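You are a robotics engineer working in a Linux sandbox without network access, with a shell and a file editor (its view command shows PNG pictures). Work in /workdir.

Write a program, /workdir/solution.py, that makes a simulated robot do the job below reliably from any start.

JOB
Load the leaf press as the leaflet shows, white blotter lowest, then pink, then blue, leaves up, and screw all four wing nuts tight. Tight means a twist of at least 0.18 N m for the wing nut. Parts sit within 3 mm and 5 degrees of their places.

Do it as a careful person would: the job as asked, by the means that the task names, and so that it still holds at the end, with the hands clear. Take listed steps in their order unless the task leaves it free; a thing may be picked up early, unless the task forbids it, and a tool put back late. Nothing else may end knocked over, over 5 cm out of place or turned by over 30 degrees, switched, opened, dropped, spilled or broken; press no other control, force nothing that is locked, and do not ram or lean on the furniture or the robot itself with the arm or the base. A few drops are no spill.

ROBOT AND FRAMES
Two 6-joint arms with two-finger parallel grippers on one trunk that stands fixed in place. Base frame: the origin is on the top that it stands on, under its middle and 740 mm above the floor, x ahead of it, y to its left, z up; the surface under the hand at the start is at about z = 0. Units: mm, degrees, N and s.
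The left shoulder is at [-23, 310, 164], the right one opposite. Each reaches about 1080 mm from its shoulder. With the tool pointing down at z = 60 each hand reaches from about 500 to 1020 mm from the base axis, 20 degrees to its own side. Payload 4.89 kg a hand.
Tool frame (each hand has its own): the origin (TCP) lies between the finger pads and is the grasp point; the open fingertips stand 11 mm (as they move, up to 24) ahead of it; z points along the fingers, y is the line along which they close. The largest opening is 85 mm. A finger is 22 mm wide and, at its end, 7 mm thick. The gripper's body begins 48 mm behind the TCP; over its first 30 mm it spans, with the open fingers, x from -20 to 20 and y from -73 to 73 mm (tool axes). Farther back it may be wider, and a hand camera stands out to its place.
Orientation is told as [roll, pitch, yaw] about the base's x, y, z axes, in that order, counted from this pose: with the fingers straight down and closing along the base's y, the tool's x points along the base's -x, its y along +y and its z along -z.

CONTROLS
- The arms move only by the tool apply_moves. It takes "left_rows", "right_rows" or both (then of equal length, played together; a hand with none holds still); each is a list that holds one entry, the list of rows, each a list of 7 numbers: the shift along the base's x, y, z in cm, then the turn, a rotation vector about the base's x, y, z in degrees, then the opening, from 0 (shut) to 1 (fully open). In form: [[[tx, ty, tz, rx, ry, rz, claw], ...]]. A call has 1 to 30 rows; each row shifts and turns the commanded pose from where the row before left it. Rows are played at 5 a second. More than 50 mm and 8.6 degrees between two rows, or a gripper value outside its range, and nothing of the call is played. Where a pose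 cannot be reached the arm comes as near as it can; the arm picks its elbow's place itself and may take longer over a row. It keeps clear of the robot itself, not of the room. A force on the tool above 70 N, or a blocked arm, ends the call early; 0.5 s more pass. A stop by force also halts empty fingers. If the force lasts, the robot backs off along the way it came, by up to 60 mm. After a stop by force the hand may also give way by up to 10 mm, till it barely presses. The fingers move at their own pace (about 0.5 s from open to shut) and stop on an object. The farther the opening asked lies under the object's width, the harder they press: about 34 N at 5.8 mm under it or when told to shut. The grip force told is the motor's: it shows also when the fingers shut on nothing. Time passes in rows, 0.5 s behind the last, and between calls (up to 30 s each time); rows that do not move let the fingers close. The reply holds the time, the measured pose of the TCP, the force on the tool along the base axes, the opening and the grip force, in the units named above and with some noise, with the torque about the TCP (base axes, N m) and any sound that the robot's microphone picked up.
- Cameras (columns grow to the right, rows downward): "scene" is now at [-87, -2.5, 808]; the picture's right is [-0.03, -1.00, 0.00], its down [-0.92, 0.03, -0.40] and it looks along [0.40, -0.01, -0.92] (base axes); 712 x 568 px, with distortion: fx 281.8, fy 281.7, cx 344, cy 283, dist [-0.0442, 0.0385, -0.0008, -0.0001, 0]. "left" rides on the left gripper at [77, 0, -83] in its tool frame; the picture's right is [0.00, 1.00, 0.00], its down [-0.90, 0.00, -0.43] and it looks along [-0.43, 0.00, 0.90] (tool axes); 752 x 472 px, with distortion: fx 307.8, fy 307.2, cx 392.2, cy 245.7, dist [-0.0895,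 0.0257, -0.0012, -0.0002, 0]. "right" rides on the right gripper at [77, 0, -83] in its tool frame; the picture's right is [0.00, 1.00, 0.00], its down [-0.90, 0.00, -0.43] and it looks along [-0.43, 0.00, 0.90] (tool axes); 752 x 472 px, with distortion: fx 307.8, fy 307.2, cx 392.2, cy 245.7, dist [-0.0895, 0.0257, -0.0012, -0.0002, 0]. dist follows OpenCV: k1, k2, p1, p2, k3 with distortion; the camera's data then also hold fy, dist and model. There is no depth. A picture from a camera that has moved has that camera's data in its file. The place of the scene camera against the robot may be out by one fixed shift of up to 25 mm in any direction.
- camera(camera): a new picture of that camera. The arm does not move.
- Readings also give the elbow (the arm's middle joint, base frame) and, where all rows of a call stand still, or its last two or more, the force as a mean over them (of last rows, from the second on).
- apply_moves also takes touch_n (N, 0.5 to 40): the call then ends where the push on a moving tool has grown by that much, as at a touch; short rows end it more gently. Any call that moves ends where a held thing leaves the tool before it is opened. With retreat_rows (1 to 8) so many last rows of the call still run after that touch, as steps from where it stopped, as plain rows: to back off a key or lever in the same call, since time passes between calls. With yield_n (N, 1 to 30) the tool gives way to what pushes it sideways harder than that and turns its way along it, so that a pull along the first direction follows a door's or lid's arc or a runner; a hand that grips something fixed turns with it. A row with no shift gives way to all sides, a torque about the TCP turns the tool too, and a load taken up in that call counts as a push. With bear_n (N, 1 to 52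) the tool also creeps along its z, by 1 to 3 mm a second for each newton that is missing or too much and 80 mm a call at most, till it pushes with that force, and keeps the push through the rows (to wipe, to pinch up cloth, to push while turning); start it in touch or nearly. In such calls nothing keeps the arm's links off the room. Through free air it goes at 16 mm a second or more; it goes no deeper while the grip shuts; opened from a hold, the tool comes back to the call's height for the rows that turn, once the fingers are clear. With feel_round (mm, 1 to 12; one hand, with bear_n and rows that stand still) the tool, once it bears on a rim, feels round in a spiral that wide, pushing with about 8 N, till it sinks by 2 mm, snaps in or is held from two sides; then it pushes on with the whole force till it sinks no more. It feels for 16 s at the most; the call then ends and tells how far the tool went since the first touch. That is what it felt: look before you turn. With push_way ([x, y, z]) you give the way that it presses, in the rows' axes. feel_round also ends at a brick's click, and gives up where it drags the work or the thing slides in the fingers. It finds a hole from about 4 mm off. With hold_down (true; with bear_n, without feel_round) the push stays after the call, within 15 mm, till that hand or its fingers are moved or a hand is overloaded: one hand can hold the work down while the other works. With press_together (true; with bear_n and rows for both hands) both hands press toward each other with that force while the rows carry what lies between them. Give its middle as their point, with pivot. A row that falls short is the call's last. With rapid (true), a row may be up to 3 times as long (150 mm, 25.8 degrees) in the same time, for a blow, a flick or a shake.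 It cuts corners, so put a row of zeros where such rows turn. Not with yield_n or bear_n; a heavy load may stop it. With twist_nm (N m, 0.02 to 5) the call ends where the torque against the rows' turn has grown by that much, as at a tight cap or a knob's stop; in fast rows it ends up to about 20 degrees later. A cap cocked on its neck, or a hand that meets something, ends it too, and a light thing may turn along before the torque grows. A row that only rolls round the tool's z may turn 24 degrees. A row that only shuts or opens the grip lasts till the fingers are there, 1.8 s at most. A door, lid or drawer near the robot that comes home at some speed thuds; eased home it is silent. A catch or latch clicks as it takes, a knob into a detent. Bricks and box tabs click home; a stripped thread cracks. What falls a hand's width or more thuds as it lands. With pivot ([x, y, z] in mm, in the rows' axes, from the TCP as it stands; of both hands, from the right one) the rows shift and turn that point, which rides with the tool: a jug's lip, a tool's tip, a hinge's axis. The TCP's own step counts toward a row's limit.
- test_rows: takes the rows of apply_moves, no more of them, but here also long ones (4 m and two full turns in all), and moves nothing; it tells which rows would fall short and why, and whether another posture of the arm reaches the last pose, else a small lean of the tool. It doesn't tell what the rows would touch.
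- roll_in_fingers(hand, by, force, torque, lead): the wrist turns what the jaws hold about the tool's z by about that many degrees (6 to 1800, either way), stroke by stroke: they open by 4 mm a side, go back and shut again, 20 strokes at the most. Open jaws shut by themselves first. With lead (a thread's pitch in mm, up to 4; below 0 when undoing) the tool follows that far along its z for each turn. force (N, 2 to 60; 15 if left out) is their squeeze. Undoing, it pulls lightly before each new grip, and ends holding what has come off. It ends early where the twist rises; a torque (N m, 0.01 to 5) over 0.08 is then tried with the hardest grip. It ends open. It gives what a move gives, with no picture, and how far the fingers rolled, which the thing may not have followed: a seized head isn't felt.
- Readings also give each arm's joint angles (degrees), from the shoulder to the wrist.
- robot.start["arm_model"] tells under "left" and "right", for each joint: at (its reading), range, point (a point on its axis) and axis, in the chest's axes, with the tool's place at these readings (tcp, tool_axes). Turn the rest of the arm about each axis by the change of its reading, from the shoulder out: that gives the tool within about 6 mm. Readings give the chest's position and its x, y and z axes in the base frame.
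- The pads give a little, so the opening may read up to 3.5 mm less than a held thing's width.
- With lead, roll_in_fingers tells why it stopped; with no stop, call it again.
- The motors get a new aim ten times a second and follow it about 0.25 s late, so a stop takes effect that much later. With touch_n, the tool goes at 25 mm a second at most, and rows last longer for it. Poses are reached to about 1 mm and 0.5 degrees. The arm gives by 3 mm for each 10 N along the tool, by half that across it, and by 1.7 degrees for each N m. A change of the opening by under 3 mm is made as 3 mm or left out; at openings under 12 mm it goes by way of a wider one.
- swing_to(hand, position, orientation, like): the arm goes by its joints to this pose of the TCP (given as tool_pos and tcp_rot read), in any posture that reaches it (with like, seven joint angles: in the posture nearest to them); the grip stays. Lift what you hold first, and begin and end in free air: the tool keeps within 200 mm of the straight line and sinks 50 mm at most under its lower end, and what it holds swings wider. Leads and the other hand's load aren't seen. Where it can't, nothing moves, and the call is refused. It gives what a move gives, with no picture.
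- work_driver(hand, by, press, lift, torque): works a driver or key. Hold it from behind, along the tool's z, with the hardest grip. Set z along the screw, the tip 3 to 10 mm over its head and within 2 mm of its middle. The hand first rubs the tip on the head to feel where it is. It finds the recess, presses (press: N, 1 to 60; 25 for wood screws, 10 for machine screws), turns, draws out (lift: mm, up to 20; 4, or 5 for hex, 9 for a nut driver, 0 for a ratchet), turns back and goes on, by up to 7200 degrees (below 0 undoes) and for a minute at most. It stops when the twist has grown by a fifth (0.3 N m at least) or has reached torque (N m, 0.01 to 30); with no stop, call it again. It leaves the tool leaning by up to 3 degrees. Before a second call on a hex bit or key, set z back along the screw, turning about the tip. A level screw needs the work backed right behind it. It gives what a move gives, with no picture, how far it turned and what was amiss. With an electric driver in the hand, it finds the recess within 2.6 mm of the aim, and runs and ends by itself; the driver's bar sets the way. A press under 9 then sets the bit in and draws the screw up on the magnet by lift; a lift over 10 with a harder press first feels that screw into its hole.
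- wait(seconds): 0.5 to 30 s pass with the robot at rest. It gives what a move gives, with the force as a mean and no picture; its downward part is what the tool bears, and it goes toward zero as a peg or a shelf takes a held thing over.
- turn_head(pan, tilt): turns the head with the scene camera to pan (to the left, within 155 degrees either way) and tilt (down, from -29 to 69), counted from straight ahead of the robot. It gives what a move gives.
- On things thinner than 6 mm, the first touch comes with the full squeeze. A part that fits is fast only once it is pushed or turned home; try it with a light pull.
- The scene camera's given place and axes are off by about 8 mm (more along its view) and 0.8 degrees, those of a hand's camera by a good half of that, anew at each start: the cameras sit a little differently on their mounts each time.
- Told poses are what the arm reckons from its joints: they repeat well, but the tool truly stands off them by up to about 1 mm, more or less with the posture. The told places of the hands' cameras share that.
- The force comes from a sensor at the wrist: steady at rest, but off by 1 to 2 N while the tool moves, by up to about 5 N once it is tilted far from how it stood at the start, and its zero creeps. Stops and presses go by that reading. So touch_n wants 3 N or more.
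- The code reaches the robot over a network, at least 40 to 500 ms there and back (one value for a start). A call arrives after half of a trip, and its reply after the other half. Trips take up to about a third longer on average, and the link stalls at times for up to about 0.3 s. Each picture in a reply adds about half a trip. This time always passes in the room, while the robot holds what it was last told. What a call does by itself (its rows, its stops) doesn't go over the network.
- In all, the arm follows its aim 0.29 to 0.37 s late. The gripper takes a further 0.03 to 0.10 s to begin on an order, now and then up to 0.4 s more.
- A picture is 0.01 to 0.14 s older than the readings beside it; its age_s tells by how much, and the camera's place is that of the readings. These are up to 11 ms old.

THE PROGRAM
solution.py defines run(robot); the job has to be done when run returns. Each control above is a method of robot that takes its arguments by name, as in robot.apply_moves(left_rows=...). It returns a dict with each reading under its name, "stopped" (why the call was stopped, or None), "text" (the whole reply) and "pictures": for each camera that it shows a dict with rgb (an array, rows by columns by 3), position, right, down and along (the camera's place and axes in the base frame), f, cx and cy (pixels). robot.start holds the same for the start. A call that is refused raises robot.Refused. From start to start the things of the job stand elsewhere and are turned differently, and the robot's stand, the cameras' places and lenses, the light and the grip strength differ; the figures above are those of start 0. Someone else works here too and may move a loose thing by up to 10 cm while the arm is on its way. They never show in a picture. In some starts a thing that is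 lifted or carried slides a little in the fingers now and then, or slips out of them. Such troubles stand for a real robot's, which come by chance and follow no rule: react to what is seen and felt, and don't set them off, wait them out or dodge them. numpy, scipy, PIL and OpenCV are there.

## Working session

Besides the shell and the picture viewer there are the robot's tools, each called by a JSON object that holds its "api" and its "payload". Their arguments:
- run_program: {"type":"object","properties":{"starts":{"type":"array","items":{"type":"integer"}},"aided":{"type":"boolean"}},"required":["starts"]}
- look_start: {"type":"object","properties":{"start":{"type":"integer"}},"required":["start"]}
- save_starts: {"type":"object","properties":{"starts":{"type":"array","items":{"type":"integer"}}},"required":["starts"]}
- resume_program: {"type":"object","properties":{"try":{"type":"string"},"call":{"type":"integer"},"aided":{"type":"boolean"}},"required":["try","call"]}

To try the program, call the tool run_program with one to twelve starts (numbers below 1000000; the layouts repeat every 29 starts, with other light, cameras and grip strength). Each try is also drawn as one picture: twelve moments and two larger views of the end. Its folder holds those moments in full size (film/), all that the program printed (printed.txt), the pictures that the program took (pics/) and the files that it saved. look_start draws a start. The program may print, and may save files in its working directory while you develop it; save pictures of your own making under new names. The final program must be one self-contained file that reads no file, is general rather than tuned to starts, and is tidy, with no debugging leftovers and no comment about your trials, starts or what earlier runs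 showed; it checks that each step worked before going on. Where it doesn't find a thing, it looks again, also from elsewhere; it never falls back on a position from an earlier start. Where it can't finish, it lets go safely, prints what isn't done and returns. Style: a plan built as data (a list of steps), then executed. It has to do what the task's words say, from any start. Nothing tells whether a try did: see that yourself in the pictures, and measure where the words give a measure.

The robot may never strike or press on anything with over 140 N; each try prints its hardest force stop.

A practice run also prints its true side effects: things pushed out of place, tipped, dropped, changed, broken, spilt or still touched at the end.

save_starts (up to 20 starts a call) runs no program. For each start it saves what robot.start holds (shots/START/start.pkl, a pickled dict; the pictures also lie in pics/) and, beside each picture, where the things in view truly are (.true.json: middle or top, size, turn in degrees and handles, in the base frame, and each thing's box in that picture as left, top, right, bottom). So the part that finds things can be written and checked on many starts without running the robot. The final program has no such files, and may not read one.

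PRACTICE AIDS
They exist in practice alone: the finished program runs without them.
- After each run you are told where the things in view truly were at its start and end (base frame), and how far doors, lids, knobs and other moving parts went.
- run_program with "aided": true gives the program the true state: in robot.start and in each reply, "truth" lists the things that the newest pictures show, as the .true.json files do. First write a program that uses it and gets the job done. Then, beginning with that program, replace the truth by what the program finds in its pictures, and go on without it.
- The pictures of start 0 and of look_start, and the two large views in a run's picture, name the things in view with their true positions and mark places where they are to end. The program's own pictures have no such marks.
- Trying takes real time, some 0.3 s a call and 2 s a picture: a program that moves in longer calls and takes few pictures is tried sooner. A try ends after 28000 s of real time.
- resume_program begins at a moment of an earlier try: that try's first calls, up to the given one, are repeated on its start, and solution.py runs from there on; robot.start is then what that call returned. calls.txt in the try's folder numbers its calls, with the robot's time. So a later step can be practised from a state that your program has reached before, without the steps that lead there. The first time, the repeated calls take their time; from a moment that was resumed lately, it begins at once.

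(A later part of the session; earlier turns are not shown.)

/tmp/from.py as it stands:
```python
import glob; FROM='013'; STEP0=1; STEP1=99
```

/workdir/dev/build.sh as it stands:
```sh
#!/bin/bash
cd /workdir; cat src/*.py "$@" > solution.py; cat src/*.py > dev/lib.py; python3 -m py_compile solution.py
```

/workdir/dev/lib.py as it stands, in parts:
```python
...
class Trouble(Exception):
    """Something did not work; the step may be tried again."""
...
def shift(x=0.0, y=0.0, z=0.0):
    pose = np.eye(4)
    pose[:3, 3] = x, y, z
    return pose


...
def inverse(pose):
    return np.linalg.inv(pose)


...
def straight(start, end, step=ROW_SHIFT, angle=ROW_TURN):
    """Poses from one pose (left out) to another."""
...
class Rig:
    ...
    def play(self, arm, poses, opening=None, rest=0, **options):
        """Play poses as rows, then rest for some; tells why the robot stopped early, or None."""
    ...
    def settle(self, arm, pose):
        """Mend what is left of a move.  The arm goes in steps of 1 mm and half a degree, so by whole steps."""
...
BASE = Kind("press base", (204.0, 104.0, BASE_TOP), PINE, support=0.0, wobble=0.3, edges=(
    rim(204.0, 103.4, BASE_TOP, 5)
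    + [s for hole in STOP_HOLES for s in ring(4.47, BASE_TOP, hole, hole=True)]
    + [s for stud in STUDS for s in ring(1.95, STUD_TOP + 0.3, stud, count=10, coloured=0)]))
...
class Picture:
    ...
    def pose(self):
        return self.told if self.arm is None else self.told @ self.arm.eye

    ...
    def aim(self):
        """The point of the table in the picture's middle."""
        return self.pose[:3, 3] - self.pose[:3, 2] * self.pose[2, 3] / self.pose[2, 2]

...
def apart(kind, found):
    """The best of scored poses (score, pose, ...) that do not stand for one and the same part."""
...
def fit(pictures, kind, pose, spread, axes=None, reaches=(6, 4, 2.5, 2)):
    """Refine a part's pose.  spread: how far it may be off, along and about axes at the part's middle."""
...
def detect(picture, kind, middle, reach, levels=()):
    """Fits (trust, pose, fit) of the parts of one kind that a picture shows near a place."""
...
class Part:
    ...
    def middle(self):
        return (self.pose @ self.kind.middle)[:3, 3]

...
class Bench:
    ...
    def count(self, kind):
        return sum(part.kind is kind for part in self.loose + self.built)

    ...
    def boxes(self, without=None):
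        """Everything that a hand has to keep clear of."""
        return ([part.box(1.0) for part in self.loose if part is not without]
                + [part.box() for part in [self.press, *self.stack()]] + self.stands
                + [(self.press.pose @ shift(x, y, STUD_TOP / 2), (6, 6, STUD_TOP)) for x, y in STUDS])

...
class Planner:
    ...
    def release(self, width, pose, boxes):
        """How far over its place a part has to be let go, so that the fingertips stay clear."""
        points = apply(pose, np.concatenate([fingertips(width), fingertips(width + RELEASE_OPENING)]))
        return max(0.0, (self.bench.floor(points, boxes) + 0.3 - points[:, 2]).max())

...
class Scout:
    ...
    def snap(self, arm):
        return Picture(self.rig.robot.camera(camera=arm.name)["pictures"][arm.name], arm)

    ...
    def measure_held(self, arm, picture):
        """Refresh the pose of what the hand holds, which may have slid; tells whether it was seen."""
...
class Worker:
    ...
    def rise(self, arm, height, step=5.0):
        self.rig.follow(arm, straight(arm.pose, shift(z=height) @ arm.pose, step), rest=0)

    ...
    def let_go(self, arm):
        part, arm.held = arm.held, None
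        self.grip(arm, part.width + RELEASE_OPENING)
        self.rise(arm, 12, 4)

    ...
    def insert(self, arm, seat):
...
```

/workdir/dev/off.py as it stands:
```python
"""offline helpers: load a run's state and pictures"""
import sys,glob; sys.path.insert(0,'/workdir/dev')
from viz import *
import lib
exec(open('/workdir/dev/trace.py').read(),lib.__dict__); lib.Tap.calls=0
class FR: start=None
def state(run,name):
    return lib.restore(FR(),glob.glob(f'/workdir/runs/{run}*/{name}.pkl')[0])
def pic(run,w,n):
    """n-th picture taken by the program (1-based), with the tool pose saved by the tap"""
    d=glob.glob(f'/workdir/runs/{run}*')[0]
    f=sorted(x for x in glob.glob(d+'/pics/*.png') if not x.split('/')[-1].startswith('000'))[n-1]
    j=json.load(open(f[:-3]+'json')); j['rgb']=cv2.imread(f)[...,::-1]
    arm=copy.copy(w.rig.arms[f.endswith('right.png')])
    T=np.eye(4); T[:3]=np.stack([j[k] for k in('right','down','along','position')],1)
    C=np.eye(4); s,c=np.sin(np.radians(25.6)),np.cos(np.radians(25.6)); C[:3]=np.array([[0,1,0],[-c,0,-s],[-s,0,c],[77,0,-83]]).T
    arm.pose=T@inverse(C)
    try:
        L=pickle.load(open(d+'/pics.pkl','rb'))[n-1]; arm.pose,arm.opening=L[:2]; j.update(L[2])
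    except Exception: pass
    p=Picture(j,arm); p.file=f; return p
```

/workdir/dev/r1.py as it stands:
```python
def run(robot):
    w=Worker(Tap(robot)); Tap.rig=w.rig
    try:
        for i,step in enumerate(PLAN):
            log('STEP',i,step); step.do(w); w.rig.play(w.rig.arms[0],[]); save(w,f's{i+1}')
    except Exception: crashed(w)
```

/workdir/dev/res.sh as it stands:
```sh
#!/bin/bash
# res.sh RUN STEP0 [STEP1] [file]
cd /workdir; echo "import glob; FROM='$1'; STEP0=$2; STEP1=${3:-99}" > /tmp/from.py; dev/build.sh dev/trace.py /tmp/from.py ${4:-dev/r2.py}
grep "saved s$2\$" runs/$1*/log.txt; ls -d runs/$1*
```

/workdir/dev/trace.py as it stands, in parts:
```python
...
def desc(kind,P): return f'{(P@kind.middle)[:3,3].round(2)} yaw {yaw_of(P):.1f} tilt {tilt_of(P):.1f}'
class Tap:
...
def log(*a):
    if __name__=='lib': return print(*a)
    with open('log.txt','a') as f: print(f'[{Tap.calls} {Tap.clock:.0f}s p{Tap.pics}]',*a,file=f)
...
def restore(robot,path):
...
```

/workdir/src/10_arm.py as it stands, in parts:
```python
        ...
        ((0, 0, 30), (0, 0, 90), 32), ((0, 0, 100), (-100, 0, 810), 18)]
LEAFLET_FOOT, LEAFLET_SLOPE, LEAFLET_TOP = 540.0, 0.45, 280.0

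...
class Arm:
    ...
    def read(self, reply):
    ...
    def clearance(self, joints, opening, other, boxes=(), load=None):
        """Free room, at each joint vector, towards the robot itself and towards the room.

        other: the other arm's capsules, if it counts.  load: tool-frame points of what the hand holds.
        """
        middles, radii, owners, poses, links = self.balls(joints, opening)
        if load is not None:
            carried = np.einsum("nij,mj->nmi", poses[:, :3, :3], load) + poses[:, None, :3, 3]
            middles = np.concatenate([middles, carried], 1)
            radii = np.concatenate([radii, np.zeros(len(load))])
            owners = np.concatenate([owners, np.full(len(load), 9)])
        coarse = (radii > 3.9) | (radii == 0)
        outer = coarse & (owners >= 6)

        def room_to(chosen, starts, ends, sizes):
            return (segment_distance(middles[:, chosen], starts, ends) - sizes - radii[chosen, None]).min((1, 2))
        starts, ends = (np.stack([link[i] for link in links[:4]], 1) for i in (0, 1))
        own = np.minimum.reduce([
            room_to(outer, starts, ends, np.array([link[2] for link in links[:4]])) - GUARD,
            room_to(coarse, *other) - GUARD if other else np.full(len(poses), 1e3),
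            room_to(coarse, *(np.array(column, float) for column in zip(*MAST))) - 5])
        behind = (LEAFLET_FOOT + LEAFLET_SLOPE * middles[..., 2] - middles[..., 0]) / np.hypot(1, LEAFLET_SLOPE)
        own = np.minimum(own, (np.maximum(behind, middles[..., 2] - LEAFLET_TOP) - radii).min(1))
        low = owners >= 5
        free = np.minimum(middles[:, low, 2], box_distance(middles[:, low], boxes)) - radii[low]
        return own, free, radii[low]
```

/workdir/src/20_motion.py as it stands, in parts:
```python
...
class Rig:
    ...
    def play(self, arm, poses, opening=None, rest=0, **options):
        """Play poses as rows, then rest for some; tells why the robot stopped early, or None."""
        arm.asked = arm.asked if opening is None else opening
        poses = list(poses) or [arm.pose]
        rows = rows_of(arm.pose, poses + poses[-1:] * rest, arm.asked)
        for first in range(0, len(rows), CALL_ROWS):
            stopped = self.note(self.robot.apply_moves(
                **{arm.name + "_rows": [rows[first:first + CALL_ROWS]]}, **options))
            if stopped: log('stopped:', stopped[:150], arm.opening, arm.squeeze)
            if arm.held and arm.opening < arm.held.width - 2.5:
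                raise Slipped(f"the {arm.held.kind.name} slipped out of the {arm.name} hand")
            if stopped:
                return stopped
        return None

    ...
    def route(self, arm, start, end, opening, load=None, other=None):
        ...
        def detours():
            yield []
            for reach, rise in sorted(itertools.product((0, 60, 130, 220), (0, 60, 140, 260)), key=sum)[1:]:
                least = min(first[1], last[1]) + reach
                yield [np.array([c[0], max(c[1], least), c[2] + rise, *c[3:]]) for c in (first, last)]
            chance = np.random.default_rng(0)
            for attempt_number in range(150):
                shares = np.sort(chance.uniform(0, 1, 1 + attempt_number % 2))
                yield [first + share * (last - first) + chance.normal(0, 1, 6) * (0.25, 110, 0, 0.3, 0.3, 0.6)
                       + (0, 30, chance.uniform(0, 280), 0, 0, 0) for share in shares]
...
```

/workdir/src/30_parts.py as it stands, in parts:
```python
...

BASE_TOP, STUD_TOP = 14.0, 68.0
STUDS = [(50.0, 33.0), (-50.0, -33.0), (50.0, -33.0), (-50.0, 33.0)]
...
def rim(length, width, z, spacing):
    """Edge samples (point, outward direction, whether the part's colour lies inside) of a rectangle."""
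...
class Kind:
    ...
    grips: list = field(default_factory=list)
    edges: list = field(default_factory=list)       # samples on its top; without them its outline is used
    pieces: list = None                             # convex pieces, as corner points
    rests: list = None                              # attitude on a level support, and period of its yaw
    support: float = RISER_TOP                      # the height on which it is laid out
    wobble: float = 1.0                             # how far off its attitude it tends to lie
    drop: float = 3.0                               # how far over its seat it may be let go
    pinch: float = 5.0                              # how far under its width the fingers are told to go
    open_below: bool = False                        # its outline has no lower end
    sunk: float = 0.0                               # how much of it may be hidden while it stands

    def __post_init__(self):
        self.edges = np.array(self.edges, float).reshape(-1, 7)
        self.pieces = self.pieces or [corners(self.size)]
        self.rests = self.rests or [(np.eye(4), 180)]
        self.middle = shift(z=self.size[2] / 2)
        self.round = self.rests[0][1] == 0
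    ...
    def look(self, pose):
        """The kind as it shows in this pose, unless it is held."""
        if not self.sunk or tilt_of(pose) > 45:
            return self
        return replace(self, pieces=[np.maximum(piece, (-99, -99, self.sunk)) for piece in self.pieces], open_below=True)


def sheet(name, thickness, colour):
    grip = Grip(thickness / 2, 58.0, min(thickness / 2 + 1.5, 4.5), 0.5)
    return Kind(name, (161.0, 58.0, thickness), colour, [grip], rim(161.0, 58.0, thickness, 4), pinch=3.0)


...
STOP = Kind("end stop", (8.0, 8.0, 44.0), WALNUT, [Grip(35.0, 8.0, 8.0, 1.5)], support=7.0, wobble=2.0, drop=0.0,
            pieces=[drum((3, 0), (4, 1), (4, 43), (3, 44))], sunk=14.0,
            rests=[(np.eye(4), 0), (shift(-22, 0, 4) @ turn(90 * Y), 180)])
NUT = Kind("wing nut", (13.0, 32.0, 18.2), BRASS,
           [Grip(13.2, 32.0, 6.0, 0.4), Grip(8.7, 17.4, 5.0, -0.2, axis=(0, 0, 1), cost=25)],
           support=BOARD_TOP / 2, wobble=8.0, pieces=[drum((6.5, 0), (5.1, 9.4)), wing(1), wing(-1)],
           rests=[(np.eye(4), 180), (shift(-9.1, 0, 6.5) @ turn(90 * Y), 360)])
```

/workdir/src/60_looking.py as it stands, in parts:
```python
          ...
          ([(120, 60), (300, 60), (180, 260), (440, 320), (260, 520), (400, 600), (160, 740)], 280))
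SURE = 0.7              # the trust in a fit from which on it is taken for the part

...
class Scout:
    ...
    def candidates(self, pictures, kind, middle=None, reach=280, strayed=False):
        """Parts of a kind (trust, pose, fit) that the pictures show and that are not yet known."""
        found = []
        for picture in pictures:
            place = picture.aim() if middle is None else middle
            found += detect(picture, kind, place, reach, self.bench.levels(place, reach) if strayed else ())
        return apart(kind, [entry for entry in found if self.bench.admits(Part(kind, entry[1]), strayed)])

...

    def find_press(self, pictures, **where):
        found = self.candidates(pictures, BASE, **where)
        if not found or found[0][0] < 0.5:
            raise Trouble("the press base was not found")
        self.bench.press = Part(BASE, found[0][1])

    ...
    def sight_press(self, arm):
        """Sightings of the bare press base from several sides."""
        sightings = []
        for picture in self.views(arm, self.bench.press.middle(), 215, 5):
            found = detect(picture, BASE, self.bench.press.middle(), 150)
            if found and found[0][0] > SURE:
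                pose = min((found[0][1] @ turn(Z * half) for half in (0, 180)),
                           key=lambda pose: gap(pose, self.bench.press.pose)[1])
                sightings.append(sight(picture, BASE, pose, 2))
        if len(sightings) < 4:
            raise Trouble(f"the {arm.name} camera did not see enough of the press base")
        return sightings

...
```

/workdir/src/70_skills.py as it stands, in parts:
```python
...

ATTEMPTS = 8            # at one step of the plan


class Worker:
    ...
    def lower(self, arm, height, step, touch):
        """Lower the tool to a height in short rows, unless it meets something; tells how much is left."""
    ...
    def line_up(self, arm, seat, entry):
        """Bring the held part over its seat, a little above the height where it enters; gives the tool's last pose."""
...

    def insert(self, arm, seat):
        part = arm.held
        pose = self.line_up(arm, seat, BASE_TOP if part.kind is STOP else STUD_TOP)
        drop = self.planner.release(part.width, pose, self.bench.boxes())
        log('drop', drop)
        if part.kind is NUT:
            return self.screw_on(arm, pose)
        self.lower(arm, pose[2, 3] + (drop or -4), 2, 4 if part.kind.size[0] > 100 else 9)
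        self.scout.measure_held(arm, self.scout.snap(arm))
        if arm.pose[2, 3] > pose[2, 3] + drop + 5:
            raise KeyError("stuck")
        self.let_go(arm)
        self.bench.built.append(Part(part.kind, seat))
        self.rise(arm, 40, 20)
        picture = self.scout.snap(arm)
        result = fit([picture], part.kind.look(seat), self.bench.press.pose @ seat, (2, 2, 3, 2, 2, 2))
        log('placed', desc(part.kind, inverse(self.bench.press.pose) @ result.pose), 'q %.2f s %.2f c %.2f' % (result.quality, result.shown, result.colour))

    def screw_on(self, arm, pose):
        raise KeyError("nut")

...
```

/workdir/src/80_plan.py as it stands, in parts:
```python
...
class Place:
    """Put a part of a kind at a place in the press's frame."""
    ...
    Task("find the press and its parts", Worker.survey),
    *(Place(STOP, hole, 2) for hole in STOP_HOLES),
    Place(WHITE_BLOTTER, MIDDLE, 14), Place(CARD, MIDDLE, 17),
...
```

```bash
cd /workdir && python3 - <<'E'
import re
def sub(f,a,b):
    s=open(f).read(); assert s.count(a)==1,(f,a,s.count(a)); open(f,'w').write(s.replace(a,b))
sub('src/10_arm.py','LEAFLET_FOOT, LEAFLET_SLOPE, LEAFLET_TOP = 540.0, 0.45, 280.0','LEAFLET_FOOT, LEAFLET_SLOPE, LEAFLET_TOP, BACK_WALL = 535.0, 0.45, 280.0, 715.0')
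sub('src/10_arm.py',"""        own = np.minimum(own, (np.maximum(behind, middles[..., 2] - LEAFLET_TOP) - radii).min(1))
""","""        before = np.minimum(np.maximum(behind, middles[..., 2] - LEAFLET_TOP), BACK_WALL - middles[..., 0])
        own = np.minimum(own, (before - radii).min(1))
""")
sub('src/20_motion.py',"""            for reach, rise in sorted(itertools.product((0, 60, 130, 220), (0, 60, 140, 260)), key=sum)[1:]:
                least = min(first[1], last[1]) + reach
                yield [np.array([c[0], max(c[1], least), c[2] + rise, *c[3:]]) for c in (first, last)]
""","""            for more, rise in sorted(itertools.product((0, 60, -60, 130, -130, 220), (0, 60, 140, 260)),
                                     key=lambda pair: abs(pair[0]) + pair[1]):
                reach = min(first[1], last[1]) + more
                yield [np.array([c[0], reach, c[2] + rise, *c[3:]]) for c in (first, last)]
""")
E
cat > dev/sub.py <<'E'
def sub(f,a,b):
    f='/workdir/src/'+f if '/' not in f else f
    s=open(f).read(); assert s.count(a)==1,(f,a[:80],s.count(a)); open(f,'w').write(s.replace(a,b))
def cut(f,a,b,new):
    """replace from the start of a up to (not including) b"""
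    f='/workdir/src/'+f if '/' not in f else f
    s=open(f).read(); assert s.count(a)==1,(f,a,s.count(a)); i=s.index(a); j=s.index(b,i+1) if b else len(s); open(f,'w').write(s[:i]+new+s[j:])
E
dev/build.sh; export OMP_NUM_THREADS=1 OPENBLAS_NUM_THREADS=1; cat runs/021_start2/printed.txt | tail -5 | cut -c1-300; ls runs/021_start2/pics | grep png | tr '\n' ' '
cat > /tmp/t.py <<'E'
import sys; sys.path.insert(0,'/workdir/dev')
from off import *
w=state('021_start2','end'); n=len(pickle.load(open('/workdir/runs/021_start2/pics.pkl','rb')))
print(desc(BASE,w.bench.press.pose))
for i in range(n-4,n+1):
    p=pic('021_start2',w,i)
    for lv in ((),(-10,10)):
        t=time.time(); f=detect(p,BASE,w.bench.press.middle(),150,lv)
        print(i,lv,[(round(a,2),desc(BASE,b)) for a,b,_ in f[:3]],round(time.time()-t,1))
E
python3 /tmp/t.py
```

```text
  File "solution.py", line 1425, in sight_press
    raise Trouble(f"the {arm.name} camera did not see enough of the press base")
<run_path>.Trouble: the right camera did not see enough of the press base

[32 70s p15] saved end
000_left.png 000_right.png 000_scene.png 004_left.png 006_left.png 009_left.png 011_left.png 014_left.png 018_right.png 020_right.png 023_right.png 025_right.png 028_right.png 031_right.png 034_right.png 036_right.png 039_right.png 041_right.png [329.5 -69.9  -4.4] yaw 125.0 tilt 0.4
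11 () [(np.float64(0.51), '[328.9 -65.9   4.3] yaw 124.9 tilt 0.3')] 0.1
11 (-10, 10) [(np.float64(1.0), '[329.6 -70.7  -4. ] yaw 124.9 tilt 0.5'), (np.float64(0.51), '[328.9 -65.9   4.3] yaw 124.9 tilt 0.3'), (np.float64(0.39), '[328.2 -59.1  16.6] yaw 124.9 tilt 0.3')] 0.6
12 () [(np.float64(0.48), '[325.6 -77.9   8.5] yaw 125.1 tilt 0.3')] 0.2
12 (-10, 10) [(np.float64(0.99), '[324.3 -70.9  -3.8] yaw 124.9 tilt 0.6'), (np.float64(0.48), '[325.6 -77.9   8.5] yaw 125.1 tilt 0.3'), (np.float64(0.48), '[326.3 -82.2  16.7] yaw 125.0 tilt 0.4')] 0.5
13 () [(np.float64(0.94), '[331.5 -77.   -0.9] yaw 125.2 tilt 0.3')] 0.2
13 (-10, 10) [(np.float64(0.96), '[331.5 -77.   -0.9] yaw 125.2 tilt 0.3'), (np.float64(0.94), '[331.5 -77.   -0.9] yaw 125.2 tilt 0.3')] 0.6
14 () [(np.float64(0.59), '[327.  -68.6   2.8] yaw 125.2 tilt 0.4')] 0.1
14 (-10, 10) [(np.float64(0.97), '[322.5 -64.9  -1.2] yaw 125.2 tilt 0.3'), (np.float64(0.59), '[327.  -68.6   2.8] yaw 125.2 tilt 0.4')] 0.5
15 () [(np.float64(0.46), '[327.  -63.2   4.9] yaw 125.0 tilt 0.1')] 0.2
15 (-10, 10) [(np.float64(0.9), '[328.4 -70.9  -3.9] yaw 124.8 tilt 0.5'), (np.float64(0.46), '[327.  -63.2   4.9] yaw 125.0 tilt 0.1'), (np.float64(0.35), '[325.9 -57.1  11.9] yaw 125.0 tilt 0.2')] 0.5
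```

```bash
cd /workdir && PYTHONPATH=dev python3 - <<'E'
from sub import *
sub('60_looking.py',"""    def find_press(self, pictures, **where):
        found = self.candidates(pictures, BASE, **where)
        if not found""","""    def find_press(self, pictures):
        found = apart(BASE, [entry for picture in pictures
                             for entry in detect(picture, BASE, picture.aim(), 280, FALSE_LEVELS)])
        if not found""")
sub('60_looking.py',"found = detect(picture, BASE, self.bench.press.middle(), 150)","found = detect(picture, BASE, self.bench.press.middle(), 150, FALSE_LEVELS)")
sub('60_looking.py',"SURE = 0.7 ","FALSE_LEVELS = (-10.0, 10.0)    # where the table may seem to be to a camera whose true place is not yet known\nSURE = 0.7 ")
E
dev/build.sh dev/trace.py dev/r1.py
```

```text
(no output)
```

{"api": "run_program", "payload": {"starts": [2,3]}}

```text
start 2: the program ran to its end; ended at 207 s after 73 calls; force stops 0; side effects: press stop1 is still touched; picture: runs/022_start2/film.png
truly, at the start (base frame, mm): leaf press base middle [327.0, -71.0, 34.0], turned -55.0 degrees; end stop middle [308.0, 151.0, 29.0], turned -90.0 degrees; end stop middle [264.0, 127.0, 29.0], turned -90.0 degrees; ivy blotter middle [426.0, 149.0, 16.0], turned 0.0 degrees; drying card middle [427.0, -439.0, 16.0], turned -1.0 degrees; fern blotter middle [425.0, 325.0, 16.0], turned 0.0 degrees; drying card middle [428.0, -263.0, 16.0], turned -1.0 degrees; willow blotter middle [426.0, 237.0, 16.0], turned 0.0 degrees; drying card middle [427.0, -351.0, 16.0], turned -1.0 degrees; pressing plate middle [283.0, 279.0, 19.0], turned -90.0 degrees; clamp batten middle [294.0, -466.0, 12.0], turned -91.0 degrees; wide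 washer middle [215.0, 341.0, 15.0], turned -90.0 degrees; wide washer middle [215.0, 291.0, 15.0], turned -90.0 degrees; wide washer middle [216.0, 241.0, 15.0], turned -90.0 degrees; wide washer middle [216.0, 191.0, 15.0], turned -90.0 degrees; wing nut middle [303.0, -255.0, 13.0], turned 133.0 degrees
truly, at the end (base frame, mm): leaf press base middle [327.0, -71.0, 34.0], turned -55.0 degrees; end stop middle [278.0, 0.0, 36.0], turned 33.0 degrees; drying card middle [427.0, -439.0, 16.0], turned -1.0 degrees; fern blotter middle [425.0, 325.0, 16.0], turned 0.0 degrees; drying card middle [428.0, -263.0, 16.0], turned -1.0 degrees; willow blotter middle [426.0, 237.0, 16.0], turned 0.0 degrees; drying card middle [427.0, -351.0, 16.0], turned -1.0 degrees; pressing plate middle [283.0, 279.0, 19.0], turned -90.0 degrees; clamp batten middle [186.0, -344.0, 6.0], turned 88.0 degrees; clamp batten middle [294.0, -466.0, 12.0], turned -91.0 degrees; wide washer middle [215.0, 341.0, 15.0], turned -90.0 degrees; wide washer middle [215.0, 291.0, 15.0], turned -90.0 degrees; wide washer middle [216.0, 241.0, 15.0], turned -90.0 degrees; wide washer middle [216.0, 191.0, 15.0], turned -90.0 degrees; wing nut middle [303.0, -255.0, 13.0], turned 133.0 degrees; wing nut middle [208.0, -468.0, 13.0], turned 106.0 degrees
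KeyError('stuck') @ place:1682 insert:1655

start 3: the program ran to its end; ended at 248 s after 73 calls; force stops 0; side effects: press stop1 is still touched; picture: runs/022_start3/film.png
truly, at the start (base frame, mm): leaf press base middle [346.0, 243.0, 34.0], turned 87.0 degrees; end stop middle [293.0, 476.0, 29.0], turned -86.0 degrees; end stop middle [251.0, 449.0, 29.0], turned -86.0 degrees; ivy blotter middle [411.0, 482.0, 16.0], turned 4.0 degrees; drying card middle [435.0, -154.0, 16.0], turned 0.0 degrees; fern blotter middle [400.0, 658.0, 16.0], turned 4.0 degrees; drying card middle [434.0, 22.0, 16.0], turned 0.0 degrees; willow blotter middle [405.0, 570.0, 16.0], turned 4.0 degrees; drying card middle [434.0, -66.0, 16.0], turned 0.0 degrees; pressing plate middle [261.0, 602.0, 19.0], turned -86.0 degrees; clamp batten middle [268.0, 12.0, 12.0], turned 175.0 degrees; clamp batten middle [124.0, -56.0, 6.0], turned -83.0 degrees; wide washer middle [189.0, 660.0, 15.0], turned -86.0 degrees; wide washer middle [192.0, 611.0, 15.0], turned -86.0 degrees; wide washer middle [196.0, 561.0, 15.0], turned -86.0 degrees; wide washer middle [199.0, 511.0, 15.0], turned -86.0 degrees
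truly, at the end (base frame, mm): leaf press base middle [346.0, 243.0, 34.0], turned 87.0 degrees; end stop middle [294.0, 476.0, 29.0], turned -86.0 degrees; end stop middle [352.0, 330.0, 35.0], turned 3.0 degrees; ivy blotter middle [411.0, 482.0, 16.0], turned 4.0 degrees; drying card middle [435.0, -154.0, 16.0], turned 0.0 degrees; drying card middle [434.0, 22.0, 16.0], turned 0.0 degrees; willow blotter middle [405.0, 570.0, 16.0], turned 4.0 degrees; drying card middle [434.0, -66.0, 16.0], turned 0.0 degrees; clamp batten middle [268.0, 12.0, 12.0], turned 175.0 degrees; clamp batten middle [124.0, -56.0, 6.0], turned -83.0 degrees; wing nut middle [251.0, -119.0, 13.0], turned -97.0 degrees; wing nut middle [311.0, -121.0, 13.0], turned -12.0 degrees; wing nut middle [91.0, 38.0, 7.0], turned -175.0 degrees; wing nut middle [174.0, 36.0, 7.0], turned -38.0 degrees; parts board middle [336.0, 565.0, 9.0], turned -86.0 degrees; leaflet middle [635.0, 230.0, 133.0], turned -90.0 degrees
KeyError('stuck') @ place:1682 insert:1655
```

```bash
cd /workdir && for s in 2 3; do cut -c1-170 runs/022_start$s/log.txt; done
```

```text
[0 0s p0] STEP 0 find the press and its parts
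[32 77s p15] eye right [  3.55  -0.25 -10.53] [ 0.28 -0.51  0.08] [326.92 -70.96   6.58] yaw 124.8 tilt 0.0
[34 83s p15] lower right [-0.2  -0.2   0.32] [-0.3  0.5  0.1] False
[35 86s p15] stopped: stopped in row 10 (right hand): the force on the tool changed by as much as was asked; the commanded pose now lies on the row's line, as far along a
[35 86s p15] lower right [0.3  0.2  5.42] [-0.6  0.1  1.5] True
[35 86s p15] felt 14.003674030421735 [-0.6  0.1  1.5] 12.3
[36 87s p15] eye right [  3.62  -0.11 -10.89] [ 0.29 -0.53  0.11] [326.9  -70.93   6.99] yaw 124.8 tilt 0.0
[49 130s p20] eye left [ 1.   -4.71 -5.79] [0.43 0.3  0.16] [326.23 -69.64   5.75] yaw 124.2 tilt 0.1
[51 136s p20] lower left [0.1  0.1  0.05] [-0.1  0.   0.8] False
[52 139s p20] stopped: stopped in row 9 (left hand): the force on the tool changed by as much as was asked; the commanded pose now lies on the row's line, as far along as
[52 139s p20] lower left [-0.3  -0.2   5.35] [ 0.4 -0.5  1.2] True
[52 139s p20] felt 13.1021739541398 [ 0.4 -0.5  1.2] 12.0
[53 140s p20] eye left [ 1.01 -4.48 -6.14] [0.47 0.3  0.17] [326.22 -69.65   6.09] yaw 124.2 tilt 0.1
[53 140s p20] found {}
[54 171s p20] saved s1
[54 171s p20] STEP 1 place the end stop at (86.0, 0.0)
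[54 171s p20] move [263.5  126.89  28.46] yaw 0.2 tilt 0.1 left 0 False True
[56 178s p21] seen 1 [263.86 128.11  26.96] yaw 0.3 tilt 0.2 q 1.00 s 1.00 c 0.93
[58 180s p22] seen 2 [263.4  127.61  27.36] yaw 0.9 tilt 1.5 q 0.74 s 1.00 c 0.93
[62 187s p22] lower left [ 0.2  -0.2   0.47] [-0.2  0.3  0.9] False
[63 189s p22] gripped 8.1 27.6 [0.2 0.3 0.9] [-0.    0.04  0.67]
[67 199s p23] press [325.68 -69.7    6.18] yaw 124.2 tilt 0.2 q 0.95 s 0.76 c 0.99
[67 199s p23] held [-0.31 -0.68  0.18] [ 0.04 -0.66 -0.02] q 1.00 s 0.38 c 0.39 (0, 0, 0)
[69 202s p24] held [1.25 0.12 0.08] [-0.71  4.75 -0.  ] q 0.77 s 0.39 c 0.21 (0, 0, 8)
[69 202s p24] press [325.45 -69.96   6.4 ] yaw 124.2 tilt 0.1 q 0.87 s 0.76 c 0.96
[71 204s p24] lined [ 0.14 -0.37  0.11] [ 0.19  0.17 -0.05]
[71 204s p24] drop 0.0
[72 206s p24] stopped: stopped in row 7 (left hand): the force on the tool changed by as much as was asked; the commanded pose now lies on the row's line, as far along as
[72 206s p24] lower left [ 0.    0.1  14.21] [ 0.6 -0.2  1.8] True
[73 206s p25] held [-2.51 -0.01 -0.06] [-0.33 -8.43 -0.02] q 0.82 s 0.32 c 0.48 (0, 0, -8)
[73 206s p25] CRASH KeyError('stuck') @ place:1682 insert:1655
[73 206s p25] saved end
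[0 0s p0] STEP 0 find the press and its parts
[34 98s p15] eye right [ 4.19 -2.3   9.26] [-0.   -0.27 -0.15] [346.06 243.03   6.46] yaw 86.7 tilt 0.0
[36 108s p15] lower right [-0.1   0.3   0.64] [ 0.1 -0.3  0.4] False
[37 111s p15] stopped: stopped in row 10 (right hand): the force on the tool changed by as much as was asked; the commanded pose now lies on the row's line, as far along 
[37 111s p15] lower right [-0.1   0.1   5.14] [ 0.2 -0.5  0.7] True
[37 111s p15] felt 13.600543480829316 [ 0.2 -0.5  0.7] 11.5
[38 112s p15] eye right [ 4.19 -2.28  9.12] [-0.   -0.27 -0.17] [346.07 243.01   6.59] yaw 86.7 tilt 0.0
[51 160s p20] eye left [-0.01  1.29 -4.67] [ 0.19 -0.25 -0.31] [345.59 242.9    6.85] yaw 86.8 tilt 0.1
[54 174s p20] lower left [ 0.1   0.3  -0.25] [ 0.   0.5 -0.1] False
[55 177s p20] stopped: stopped in row 10 (left hand): the force on the tool changed by as much as was asked; the commanded pose now lies on the row's line, as far along a
[55 177s p20] lower left [ 0.2  -0.4   4.55] [0.3 0.1 0.5] True
[55 177s p20] felt 13.404891512407772 [0.3 0.1 0.5] 12.5
[56 178s p20] eye left [-0.07  1.28 -4.26] [ 0.2  -0.23 -0.36] [345.62 242.98   6.41] yaw 86.9 tilt 0.0
[56 178s p20] found {}
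[57 210s p20] saved s1
[57 210s p20] STEP 1 place the end stop at (86.0, 0.0)
[57 210s p20] move [251.44 448.14  27.64] yaw -0.0 tilt 0.1 left -10 False True
[59 215s p21] seen 1 [249.71 447.45  26.16] yaw -0.8 tilt 0.3 q 0.97 s 1.00 c 0.91
[61 218s p22] seen 2 [251.08 448.39  28.08] yaw -0.5 tilt 0.6 q 0.62 s 1.00 c 0.90
[63 223s p22] lower left [ 0.2  0.3 -0.1] [ 0.3 -0.2  0.6] False
[64 225s p22] gripped 7.9 24.8 [ 0.4 -0.3  0.6] [-0.01  0.02 -0.1 ]
[68 239s p23] press [345.84 242.95   6.96] yaw 86.8 tilt 0.0 q 0.91 s 0.45 c 0.97
[68 239s p23] held [-0.95 -0.32  0.01] [ 0.7  -0.68 -0.13] q 0.71 s 0.39 c 0.60 (0, 0, 0)
[70 242s p24] held [0.18 0.05 0.29] [-0.19  0.8   0.04] q 0.85 s 0.42 c 0.42 (0, 0, 0)
[70 242s p24] press [345.73 242.87   6.53] yaw 86.9 tilt 0.0 q 0.91 s 0.45 c 0.80
[71 245s p24] lined [0.01 0.2  0.27] [-0.14 -0.27  0.12]
[71 245s p24] drop 0.0
[72 247s p24] stopped: stopped in row 7 (left hand): the force on the tool changed by as much as was asked; the commanded pose now lies on the row's line, as far along as
[72 247s p24] lower left [ 0.3   0.4  13.87] [ 0.9 -1.  -0.4] True
[73 247s p25] held [-0.64 -0.18 -0.12] [ 0.64  0.82 -0.12] q 0.81 s 0.40 c 0.34 (0, 0, 0)
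[73 247s p25] CRASH KeyError('stuck') @ place:1682 insert:1655
[73 247s p25] saved end
```

```bash
cd /workdir && tail -n 4 runs/022_start3/calls.txt | cut -c1-200; cat > dev/x1.py <<'E'
def run(robot):
    w=restore(Tap(robot),'/workdir/runs/022_start3/end.pkl'); rig=w.rig; a=rig.arms[0]
    z0=a.pose[2,3]
    def bottom(): return (a.pose@a.held.pose)[:3,3].round(2)
    print('bottom',bottom())
    r=rig.play(a,[],rest=1,bear_n=12,feel_round=4,push_way=[0,0,-1])
    print(r, '|', rig.reply['text'][:900]); print('bottom',bottom(),a.force,a.opening,a.squeeze)
    r=rig.play(a,[],rest=5,bear_n=25,push_way=[0,0,-1])
    print(r,'|', rig.reply['text'][:300]); print('bottom',bottom(),a.force,a.opening,a.squeeze)
    w.scout.snap(a)
    w.let_go(a); w.rise(a,40,20); w.scout.snap(a)
E
dev/build.sh dev/trace.py dev/x1.py
```

```text
70 242.7 s camera
71 244.6 s apply_moves
72 247.0 s apply_moves
73 247.4 s camera
```

{"api": "resume_program", "payload": {"try": "022_start3", "call": 72}}

```text
start 3: the program crashed; ended at 273 s after 5 calls; force stops 0; side effects: none; picture: runs/023_start3/film.png
truly, at the start (base frame, mm): leaf press base middle [346.0, 243.0, 34.0], turned 87.0 degrees; end stop middle [293.0, 476.0, 29.0], turned -86.0 degrees; end stop middle [251.0, 449.0, 29.0], turned -86.0 degrees; ivy blotter middle [411.0, 482.0, 16.0], turned 4.0 degrees; drying card middle [435.0, -154.0, 16.0], turned 0.0 degrees; fern blotter middle [400.0, 658.0, 16.0], turned 4.0 degrees; drying card middle [434.0, 22.0, 16.0], turned 0.0 degrees; willow blotter middle [405.0, 570.0, 16.0], turned 4.0 degrees; drying card middle [434.0, -66.0, 16.0], turned 0.0 degrees; pressing plate middle [261.0, 602.0, 19.0], turned -86.0 degrees; clamp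 batten middle [268.0, 12.0, 12.0], turned 175.0 degrees; clamp batten middle [124.0, -56.0, 6.0], turned -83.0 degrees; wide washer middle [189.0, 660.0, 15.0], turned -86.0 degrees; wide washer middle [192.0, 611.0, 15.0], turned -86.0 degrees; wide washer middle [196.0, 561.0, 15.0], turned -86.0 degrees; wide washer middle [199.0, 511.0, 15.0], turned -86.0 degrees
truly, at the end (base frame, mm): leaf press base middle [345.0, 242.0, 34.0], turned 87.0 degrees; end stop middle [294.0, 476.0, 29.0], turned -86.0 degrees; end stop middle [349.0, 328.0, 25.0], turned 10.0 degrees; drying card middle [435.0, -154.0, 16.0], turned 0.0 degrees; fern blotter middle [399.0, 658.0, 16.0], turned 4.0 degrees; drying card middle [434.0, 22.0, 16.0], turned 0.0 degrees; drying card middle [434.0, -66.0, 16.0], turned 0.0 degrees; clamp batten middle [268.0, 12.0, 12.0], turned 175.0 degrees; clamp batten middle [124.0, -56.0, 6.0], turned -83.0 degrees; wing nut middle [251.0, -119.0, 13.0], turned -97.0 degrees; wing nut middle [311.0, -121.0, 13.0], turned -12.0 degrees; wing nut middle [91.0, 38.0, 7.0], turned -175.0 degrees; wing nut middle [174.0, 36.0, 7.0], turned -38.0 degrees; parts board middle [336.0, 565.0, 9.0], turned -86.0 degrees; leaflet middle [635.0, 230.0, 133.0], turned -90.0 degrees; parts board middle [364.0, -66.0, 7.0], turned -90.0 degrees
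bottom [350.51 328.74  11.54]
None | clock: 265.7
left_tool_pos: [348.8, 334.2, 50.3]
left_tcp_rot: [0.3, -10.5, -93.5]
left_wrist_force: [-2.1, -4.6, 8.1]
left_mean force: [0.9, -1.23, 7.11]
left_wrist_torque: [0.0, 0.27, -0.06]
left_grip_width: 7.9
left_grip_force: 25.0
left_joint angles: [-19.0, -15.7, 0.0, 150.9, 131.4, 80.2, -112.8]
left_elbow: [-46.9, 375.8, 572.8]
right_tool_pos: [122.5, -837.7, 299.0]
right_tcp_rot: [-0.2, 0.1, -69.3]
right_wrist_force: [0.6, 0.0, -0.3]
right_mean force: [0.62, -0.04, -0.33]
right_wrist_torque: [0.01, 0.1, -0.02]
right_grip_width: 11.5
right_grip_force: 0.2
right_joint angles: [-99.9, -12.1, 0.0, 107.8, 95.7, 90.2, -30.6]
right_elbow: [82.2, -333.0, 580.0]
left joints allow a turn about the tool's z of: [60.0, -280.0]
the left tool went since the first touch: [-2.2, 1.1, -4.4]
chest position: [0.1, -0.0, 164.0]
chest axes: [[1.0, 0.0, 0.0001], [0.0, 1.0, 0.0001], [-0.0001, -0.0001, 
bottom [347.88 329.31  -2.5 ] [-2.1 -4.6  8.1] 7.9 25.0
None | clock: 268.1
left_tool_pos: [349.3, 335.2, 39.4]
left_tcp_rot: [0.4, -9.9, -93.5]
left_wrist_force: [-3.5, -1.3, 12.5]
left_mean force: [-2.88, -2.17, 11.73]
left_wrist_torque: [0.06, 0.24, -0.02]
left_grip_width: 7.9
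left_grip_force: 17.3
left_joint angles: [-18.7, -13.4, 0.0, 151.9, 135.1, 80.7, -
bottom [348.51 330.86 -13.45] [-3.5 -1.3 12.5] 7.9 17.3
Traceback (most recent call last):
  File "solution.py", line 1795, in run
    w.let_go(a); w.rise(a,40,20); w.scout.snap(a)
    ~~~~~~~~^^^
  File "solution.py", line 1612, in let_go
    self.rise(arm, 12, 4)
    ~~~~~~~~~^^^^^^^^^^^^
  File "solution.py", line 1515, in rise
    self.rig.follow(arm, straight(arm.pose, shift(z=height) @ arm.pose, step), rest=0)
    ~~~~~~~~~~~~~~~^^^^^^^^^^^^^^^^^^^^^^^^^^^^^^^^^^^^^^^^^^^^^^^^^^^^^^^^^^^^^^^^^^^
  File "solution.py", line 379, in follow
    raise OutOfReach(f"the {arm.name} hand fell short")
<run_path>.OutOfReach: the left hand fell short
```

```bash
cd /workdir && cat runs/023_start3/calls.txt | tail -n 6; ls runs/023_start3 runs/023_start3/pics runs/023_start3/film; python3 - <<'E'
import cv2,glob,numpy as np
fs=sorted(glob.glob('/workdir/runs/022_start3/pics/*left.png'))[-3:]+sorted(glob.glob('/workdir/runs/023_start3/pics/*left.png'))[-1:]
print(fs)
ims=[cv2.resize(cv2.imread(f)[150:420,240:540],None,fx=1.6,fy=1.6,interpolation=cv2.INTER_CUBIC) for f in fs]
cv2.imwrite('/workdir/view/a.png',np.uint8(255*(np.hstack(ims)/255)**.7))
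E
```

```text
72 247.0 s apply_moves
73 265.7 s apply_moves
74 268.1 s apply_moves
75 268.6 s camera
76 270.9 s apply_moves
77 272.7 s apply_moves
runs/023_start3:
calls.txt
film
film.png
pics
pics.pkl
printed.txt
solution.py

runs/023_start3/film:
00_0s.png
01_14s.png
02_33s.png
03_48s.png
04_80s.png
05_94s.png
06_113s.png
07_129s.png
08_158s.png
09_178s.png
10_239s.png
11_273s.png

runs/023_start3/pics:
102_left.json
102_left.png
['/workdir/runs/022_start3/pics/093_left.png', '/workdir/runs/022_start3/pics/095_left.png', '/workdir/runs/022_start3/pics/098_left.png', '/workdir/runs/023_start3/pics/102_left.png']
```

View /workdir/view/a.png

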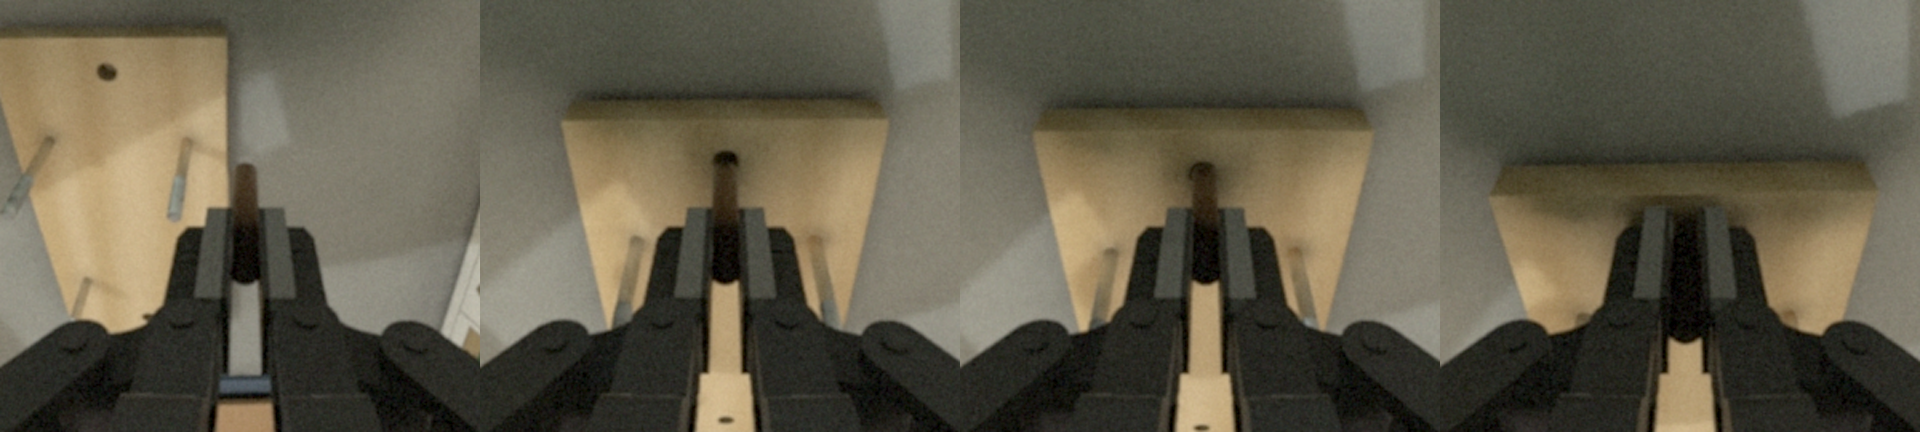

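```bash
cd /workdir; cat > dev/x1.py <<'E'
def run(robot):
    w=restore(Tap(robot),'/workdir/runs/022_start3/end.pkl'); rig=w.rig; a=rig.arms[0]
    P0=a.pose.copy()
    def bottom(): return (inverse(w.bench.press.pose)@a.pose@a.held.pose)[:3,3].round(2)
    for dx,dy in ((0,0),(0,-1),(-1,-1),(-1,0),(-1,1),(0,-2),(1,-1)):
        rig.settle(a,shift(dx,dy,0)@P0); rig.settle(a,shift(dx,dy,-3)@P0)
        rig.play(a,[],rest=3); f0=np.array(rig.reply['left_mean force']); out=[]
        b0=bottom()
        for k in range(9):
            rig.play(a,[shift(z=-1)@a.pose],rest=3); f=np.array(rig.reply['left_mean force'])-f0
            out.append(f'{bottom()[2]:.1f}:({f[0]:.1f},{f[1]:.1f},{f[2]:.1f})')
            if f[2]>4.5: break
        log((dx,dy),b0,' '.join(out),bottom())
        rig.play(a,straight(a.pose,shift(z=P0[2,3]-a.pose[2,3])@a.pose,3),rest=2)
E
dev/build.sh dev/trace.py dev/x1.py
```

```text
(no output)
```

{"api": "resume_program", "payload": {"try": "022_start3", "call": 71}}

```text
start 3: the program ran to its end; ended at 409 s after 87 calls; force stops 0; side effects: press stop1 is still touched; picture: runs/024_start3/film.png
truly, at the start (base frame, mm): leaf press base middle [346.0, 243.0, 34.0], turned 87.0 degrees; end stop middle [293.0, 476.0, 29.0], turned -86.0 degrees; end stop middle [251.0, 449.0, 29.0], turned -86.0 degrees; ivy blotter middle [411.0, 482.0, 16.0], turned 4.0 degrees; drying card middle [435.0, -154.0, 16.0], turned 0.0 degrees; fern blotter middle [400.0, 658.0, 16.0], turned 4.0 degrees; drying card middle [434.0, 22.0, 16.0], turned 0.0 degrees; willow blotter middle [405.0, 570.0, 16.0], turned 4.0 degrees; drying card middle [434.0, -66.0, 16.0], turned 0.0 degrees; pressing plate middle [261.0, 602.0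, 19.0], turned -86.0 degrees; clamp batten middle [268.0, 12.0, 12.0], turned 175.0 degrees; clamp batten middle [124.0, -56.0, 6.0], turned -83.0 degrees; wide washer middle [189.0, 660.0, 15.0], turned -86.0 degrees; wide washer middle [192.0, 611.0, 15.0], turned -86.0 degrees; wide washer middle [196.0, 561.0, 15.0], turned -86.0 degrees; wide washer middle [199.0, 511.0, 15.0], turned -86.0 degrees
truly, at the end (base frame, mm): leaf press base middle [346.0, 244.0, 34.0], turned 87.0 degrees; end stop middle [294.0, 476.0, 29.0], turned -86.0 degrees; end stop middle [352.0, 328.0, 40.0], turned 4.0 degrees; ivy blotter middle [411.0, 482.0, 16.0], turned 4.0 degrees; drying card middle [435.0, -154.0, 16.0], turned 0.0 degrees; fern blotter middle [399.0, 658.0, 16.0], turned 4.0 degrees; drying card middle [434.0, 22.0, 16.0], turned 0.0 degrees; willow blotter middle [405.0, 570.0, 16.0], turned 4.0 degrees; drying card middle [434.0, -66.0, 16.0], turned 0.0 degrees; pressing plate middle [261.0, 602.0, 19.0], turned -86.0 degrees; clamp batten middle [268.0, 12.0, 12.0], turned 175.0 degrees; clamp batten middle [124.0, -56.0, 6.0], turned -83.0 degrees; wide washer middle [189.0, 660.0, 15.0], turned -86.0 degrees; wide washer middle [192.0, 610.0, 15.0], turned -86.0 degrees; wide washer middle [196.0, 561.0, 15.0], turned -86.0 degrees; wide washer middle [199.0, 511.0, 15.0], turned -86.0 degrees
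```

```bash
cd /workdir && cat runs/024*/log.txt
```

```text
[84 266s p0] (0, 0) [85.89  0.08 16.51] 15.6:(0.1,0.1,0.0) 14.4:(-0.1,-0.1,0.3) 13.4:(0.1,0.3,0.2) 12.4:(0.3,0.2,0.2) 11.5:(0.2,-0.1,0.5) 10.3:(0.2,0.0,0.3) 9.2:(0.3,0.2,0.1) 8.2:(0.3,0.2,-0.0) 7.4:(0.3,0.2,0.0) [85.88  0.18  7.41]
[97 291s p0] (0, -1) [85.   -0.17 16.51] 15.3:(0.1,0.2,0.2) 14.2:(-0.0,0.2,0.3) 13.6:(0.0,0.2,0.4) 12.5:(-0.2,-0.0,0.9) 12.3:(-1.0,-0.0,3.1) 10.4:(-0.3,0.3,0.2) 9.2:(-0.2,0.2,-0.1) 9.3:(-0.3,0.1,-0.1) 7.5:(-0.3,0.1,0.1) [85.09 -0.07  7.51]
[110 315s p0] (-1, -1) [84.63  1.11 16.61] 15.3:(0.0,0.2,0.0) 14.2:(0.1,0.2,0.1) 13.4:(-0.2,0.2,0.3) 12.6:(-0.2,0.5,0.8) 12.4:(-0.1,0.6,2.7) 10.3:(0.5,0.4,0.7) 9.2:(0.4,0.0,0.5) 8.4:(0.5,0.1,0.5) 7.2:(0.2,0.1,0.6) [85.26  0.64  7.21]
[125 344s p0] (-1, 0) [85.64  0.86 16.11] 15.4:(0.1,-0.0,-0.0) 14.4:(0.4,-0.4,0.0) 13.3:(0.1,-0.2,-0.1) 12.4:(0.1,-0.6,0.9) 11.4:(0.2,-1.0,0.9) 10.4:(0.4,-0.5,0.2) 9.2:(0.3,-0.5,0.1) 8.2:(0.3,-0.3,0.2) 7.3:(0.3,-0.3,0.2) [85.65  0.76  7.31]
[138 369s p0] (-1, 1) [86.33  1.2  16.41] 15.2:(0.1,0.1,0.0) 14.2:(0.2,-0.1,0.0) 13.3:(0.1,0.1,0.1) 12.9:(-0.1,-0.9,2.2) 12.6:(-0.3,-1.2,2.8) 10.4:(-0.1,-1.0,0.9) 9.5:(0.5,-1.9,1.2) 8.6:(0.5,-0.4,0.9) 7.7:(0.2,-0.1,0.8) [86.22  1.3   7.71]
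[148 387s p0] (0, -2) [83.8  -0.24 16.01] 14.9:(0.3,0.4,0.1) 13.8:(0.2,0.3,-0.0) 13.3:(0.1,0.2,1.6) 13.3:(-0.1,0.2,3.2) 13.3:(-0.8,-0.0,6.3) [83.82 -0.43 13.32]
[159 407s p0] (1, -1) [84.75 -1.09 16.21] 15.1:(0.3,0.1,-0.0) 14.1:(0.1,-0.1,0.2) 13.4:(-0.1,-0.1,1.3) 13.4:(-0.5,-0.2,3.5) 13.4:(-1.1,-0.4,6.5) [84.56 -1.19 13.42]
```

```bash
cd /workdir; PYTHONPATH=dev python3 - <<'E'
from sub import *
cut('70_skills.py','    def insert(self, arm, seat):','    def screw_on','''    def pass_rim(self, arm, height):
        """Lower the tool slowly past the height where the held part may catch, feeling round if it does."""
        start = arm.pose
        for x, y in SEARCH:
            self.rig.settle(arm, shift(x, y, height + 3 - start[2, 3]) @ start)
            if self.lower(arm, height - 4, 0.6, 3.5) < 1.6:
                return
            self.rise(arm, height + 3 - arm.pose[2, 3], 3)
        raise Trouble(f"the {arm.held.kind.name} does not go in")

    def insert(self, arm, seat):
        part = arm.held
        rims = part.kind.rims
        pose = self.line_up(arm, seat, rims[0])
        drop = self.planner.release(part.width, pose, self.bench.boxes())
        log('drop', drop)
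        if part.kind is NUT:
            return self.screw_on(arm, pose)
        for height in rims:
            if height > seat[2, 3] + drop + 4:
                self.pass_rim(arm, pose[2, 3] + height - seat[2, 3])
        self.lower(arm, pose[2, 3] + (drop or -2), 1.2, 3.5)
        self.scout.measure_held(arm, self.scout.snap(arm))
        if arm.pose[2, 3] > pose[2, 3] + drop + 3:
            raise KeyError("stuck")
        self.let_go(arm)
        self.bench.built.append(Part(part.kind, seat))
        self.rise(arm, 40, 20)
        picture = self.scout.snap(arm)
        result = fit([picture], part.kind.look(seat), self.bench.press.pose @ seat, (2, 2, 3, 2, 2, 2))
        log('placed', desc(part.kind, inverse(self.bench.press.pose) @ result.pose), 'q %.2f s %.2f c %.2f' % (result.quality, result.shown, result.colour))

''')
sub('70_skills.py','''ATTEMPTS = 8            # at one step of the plan
''','''ATTEMPTS = 8            # at one step of the plan
SEARCH = [(0, 0), (1, 1), (-1, -1), (1, -1), (-1, 1), (2, 0), (-2, 0), (0, 2), (0, -2)]
''')
sub('30_parts.py','''    open_below: bool''','''    rims: tuple = (STUD_TOP,)                       # the heights on which it may catch on its way to its seat
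    open_below: bool''')
sub('30_parts.py','rim(161.0, 58.0, thickness, 4), pinch=3.0)','rim(161.0, 58.0, thickness, 4), pinch=3.0,\n                rims=(STUD_TOP, STOP_TOP))')
sub('30_parts.py','BASE_TOP, STUD_TOP = 14.0, 68.0','BASE_TOP, STOP_TOP, STUD_TOP = 14.0, 47.0, 68.0')
sub('30_parts.py','sunk=14.0,','sunk=14.0, rims=(BASE_TOP,),')
sub('80_plan.py','Place(STOP, hole, 2)','Place(STOP, hole, 3)')
sub('20_motion.py',"stopped[:150]","stopped[:60]")
E
dev/res.sh 022_start3 1
```

```text
[57 210s p20] saved s1
runs/022_start3
```

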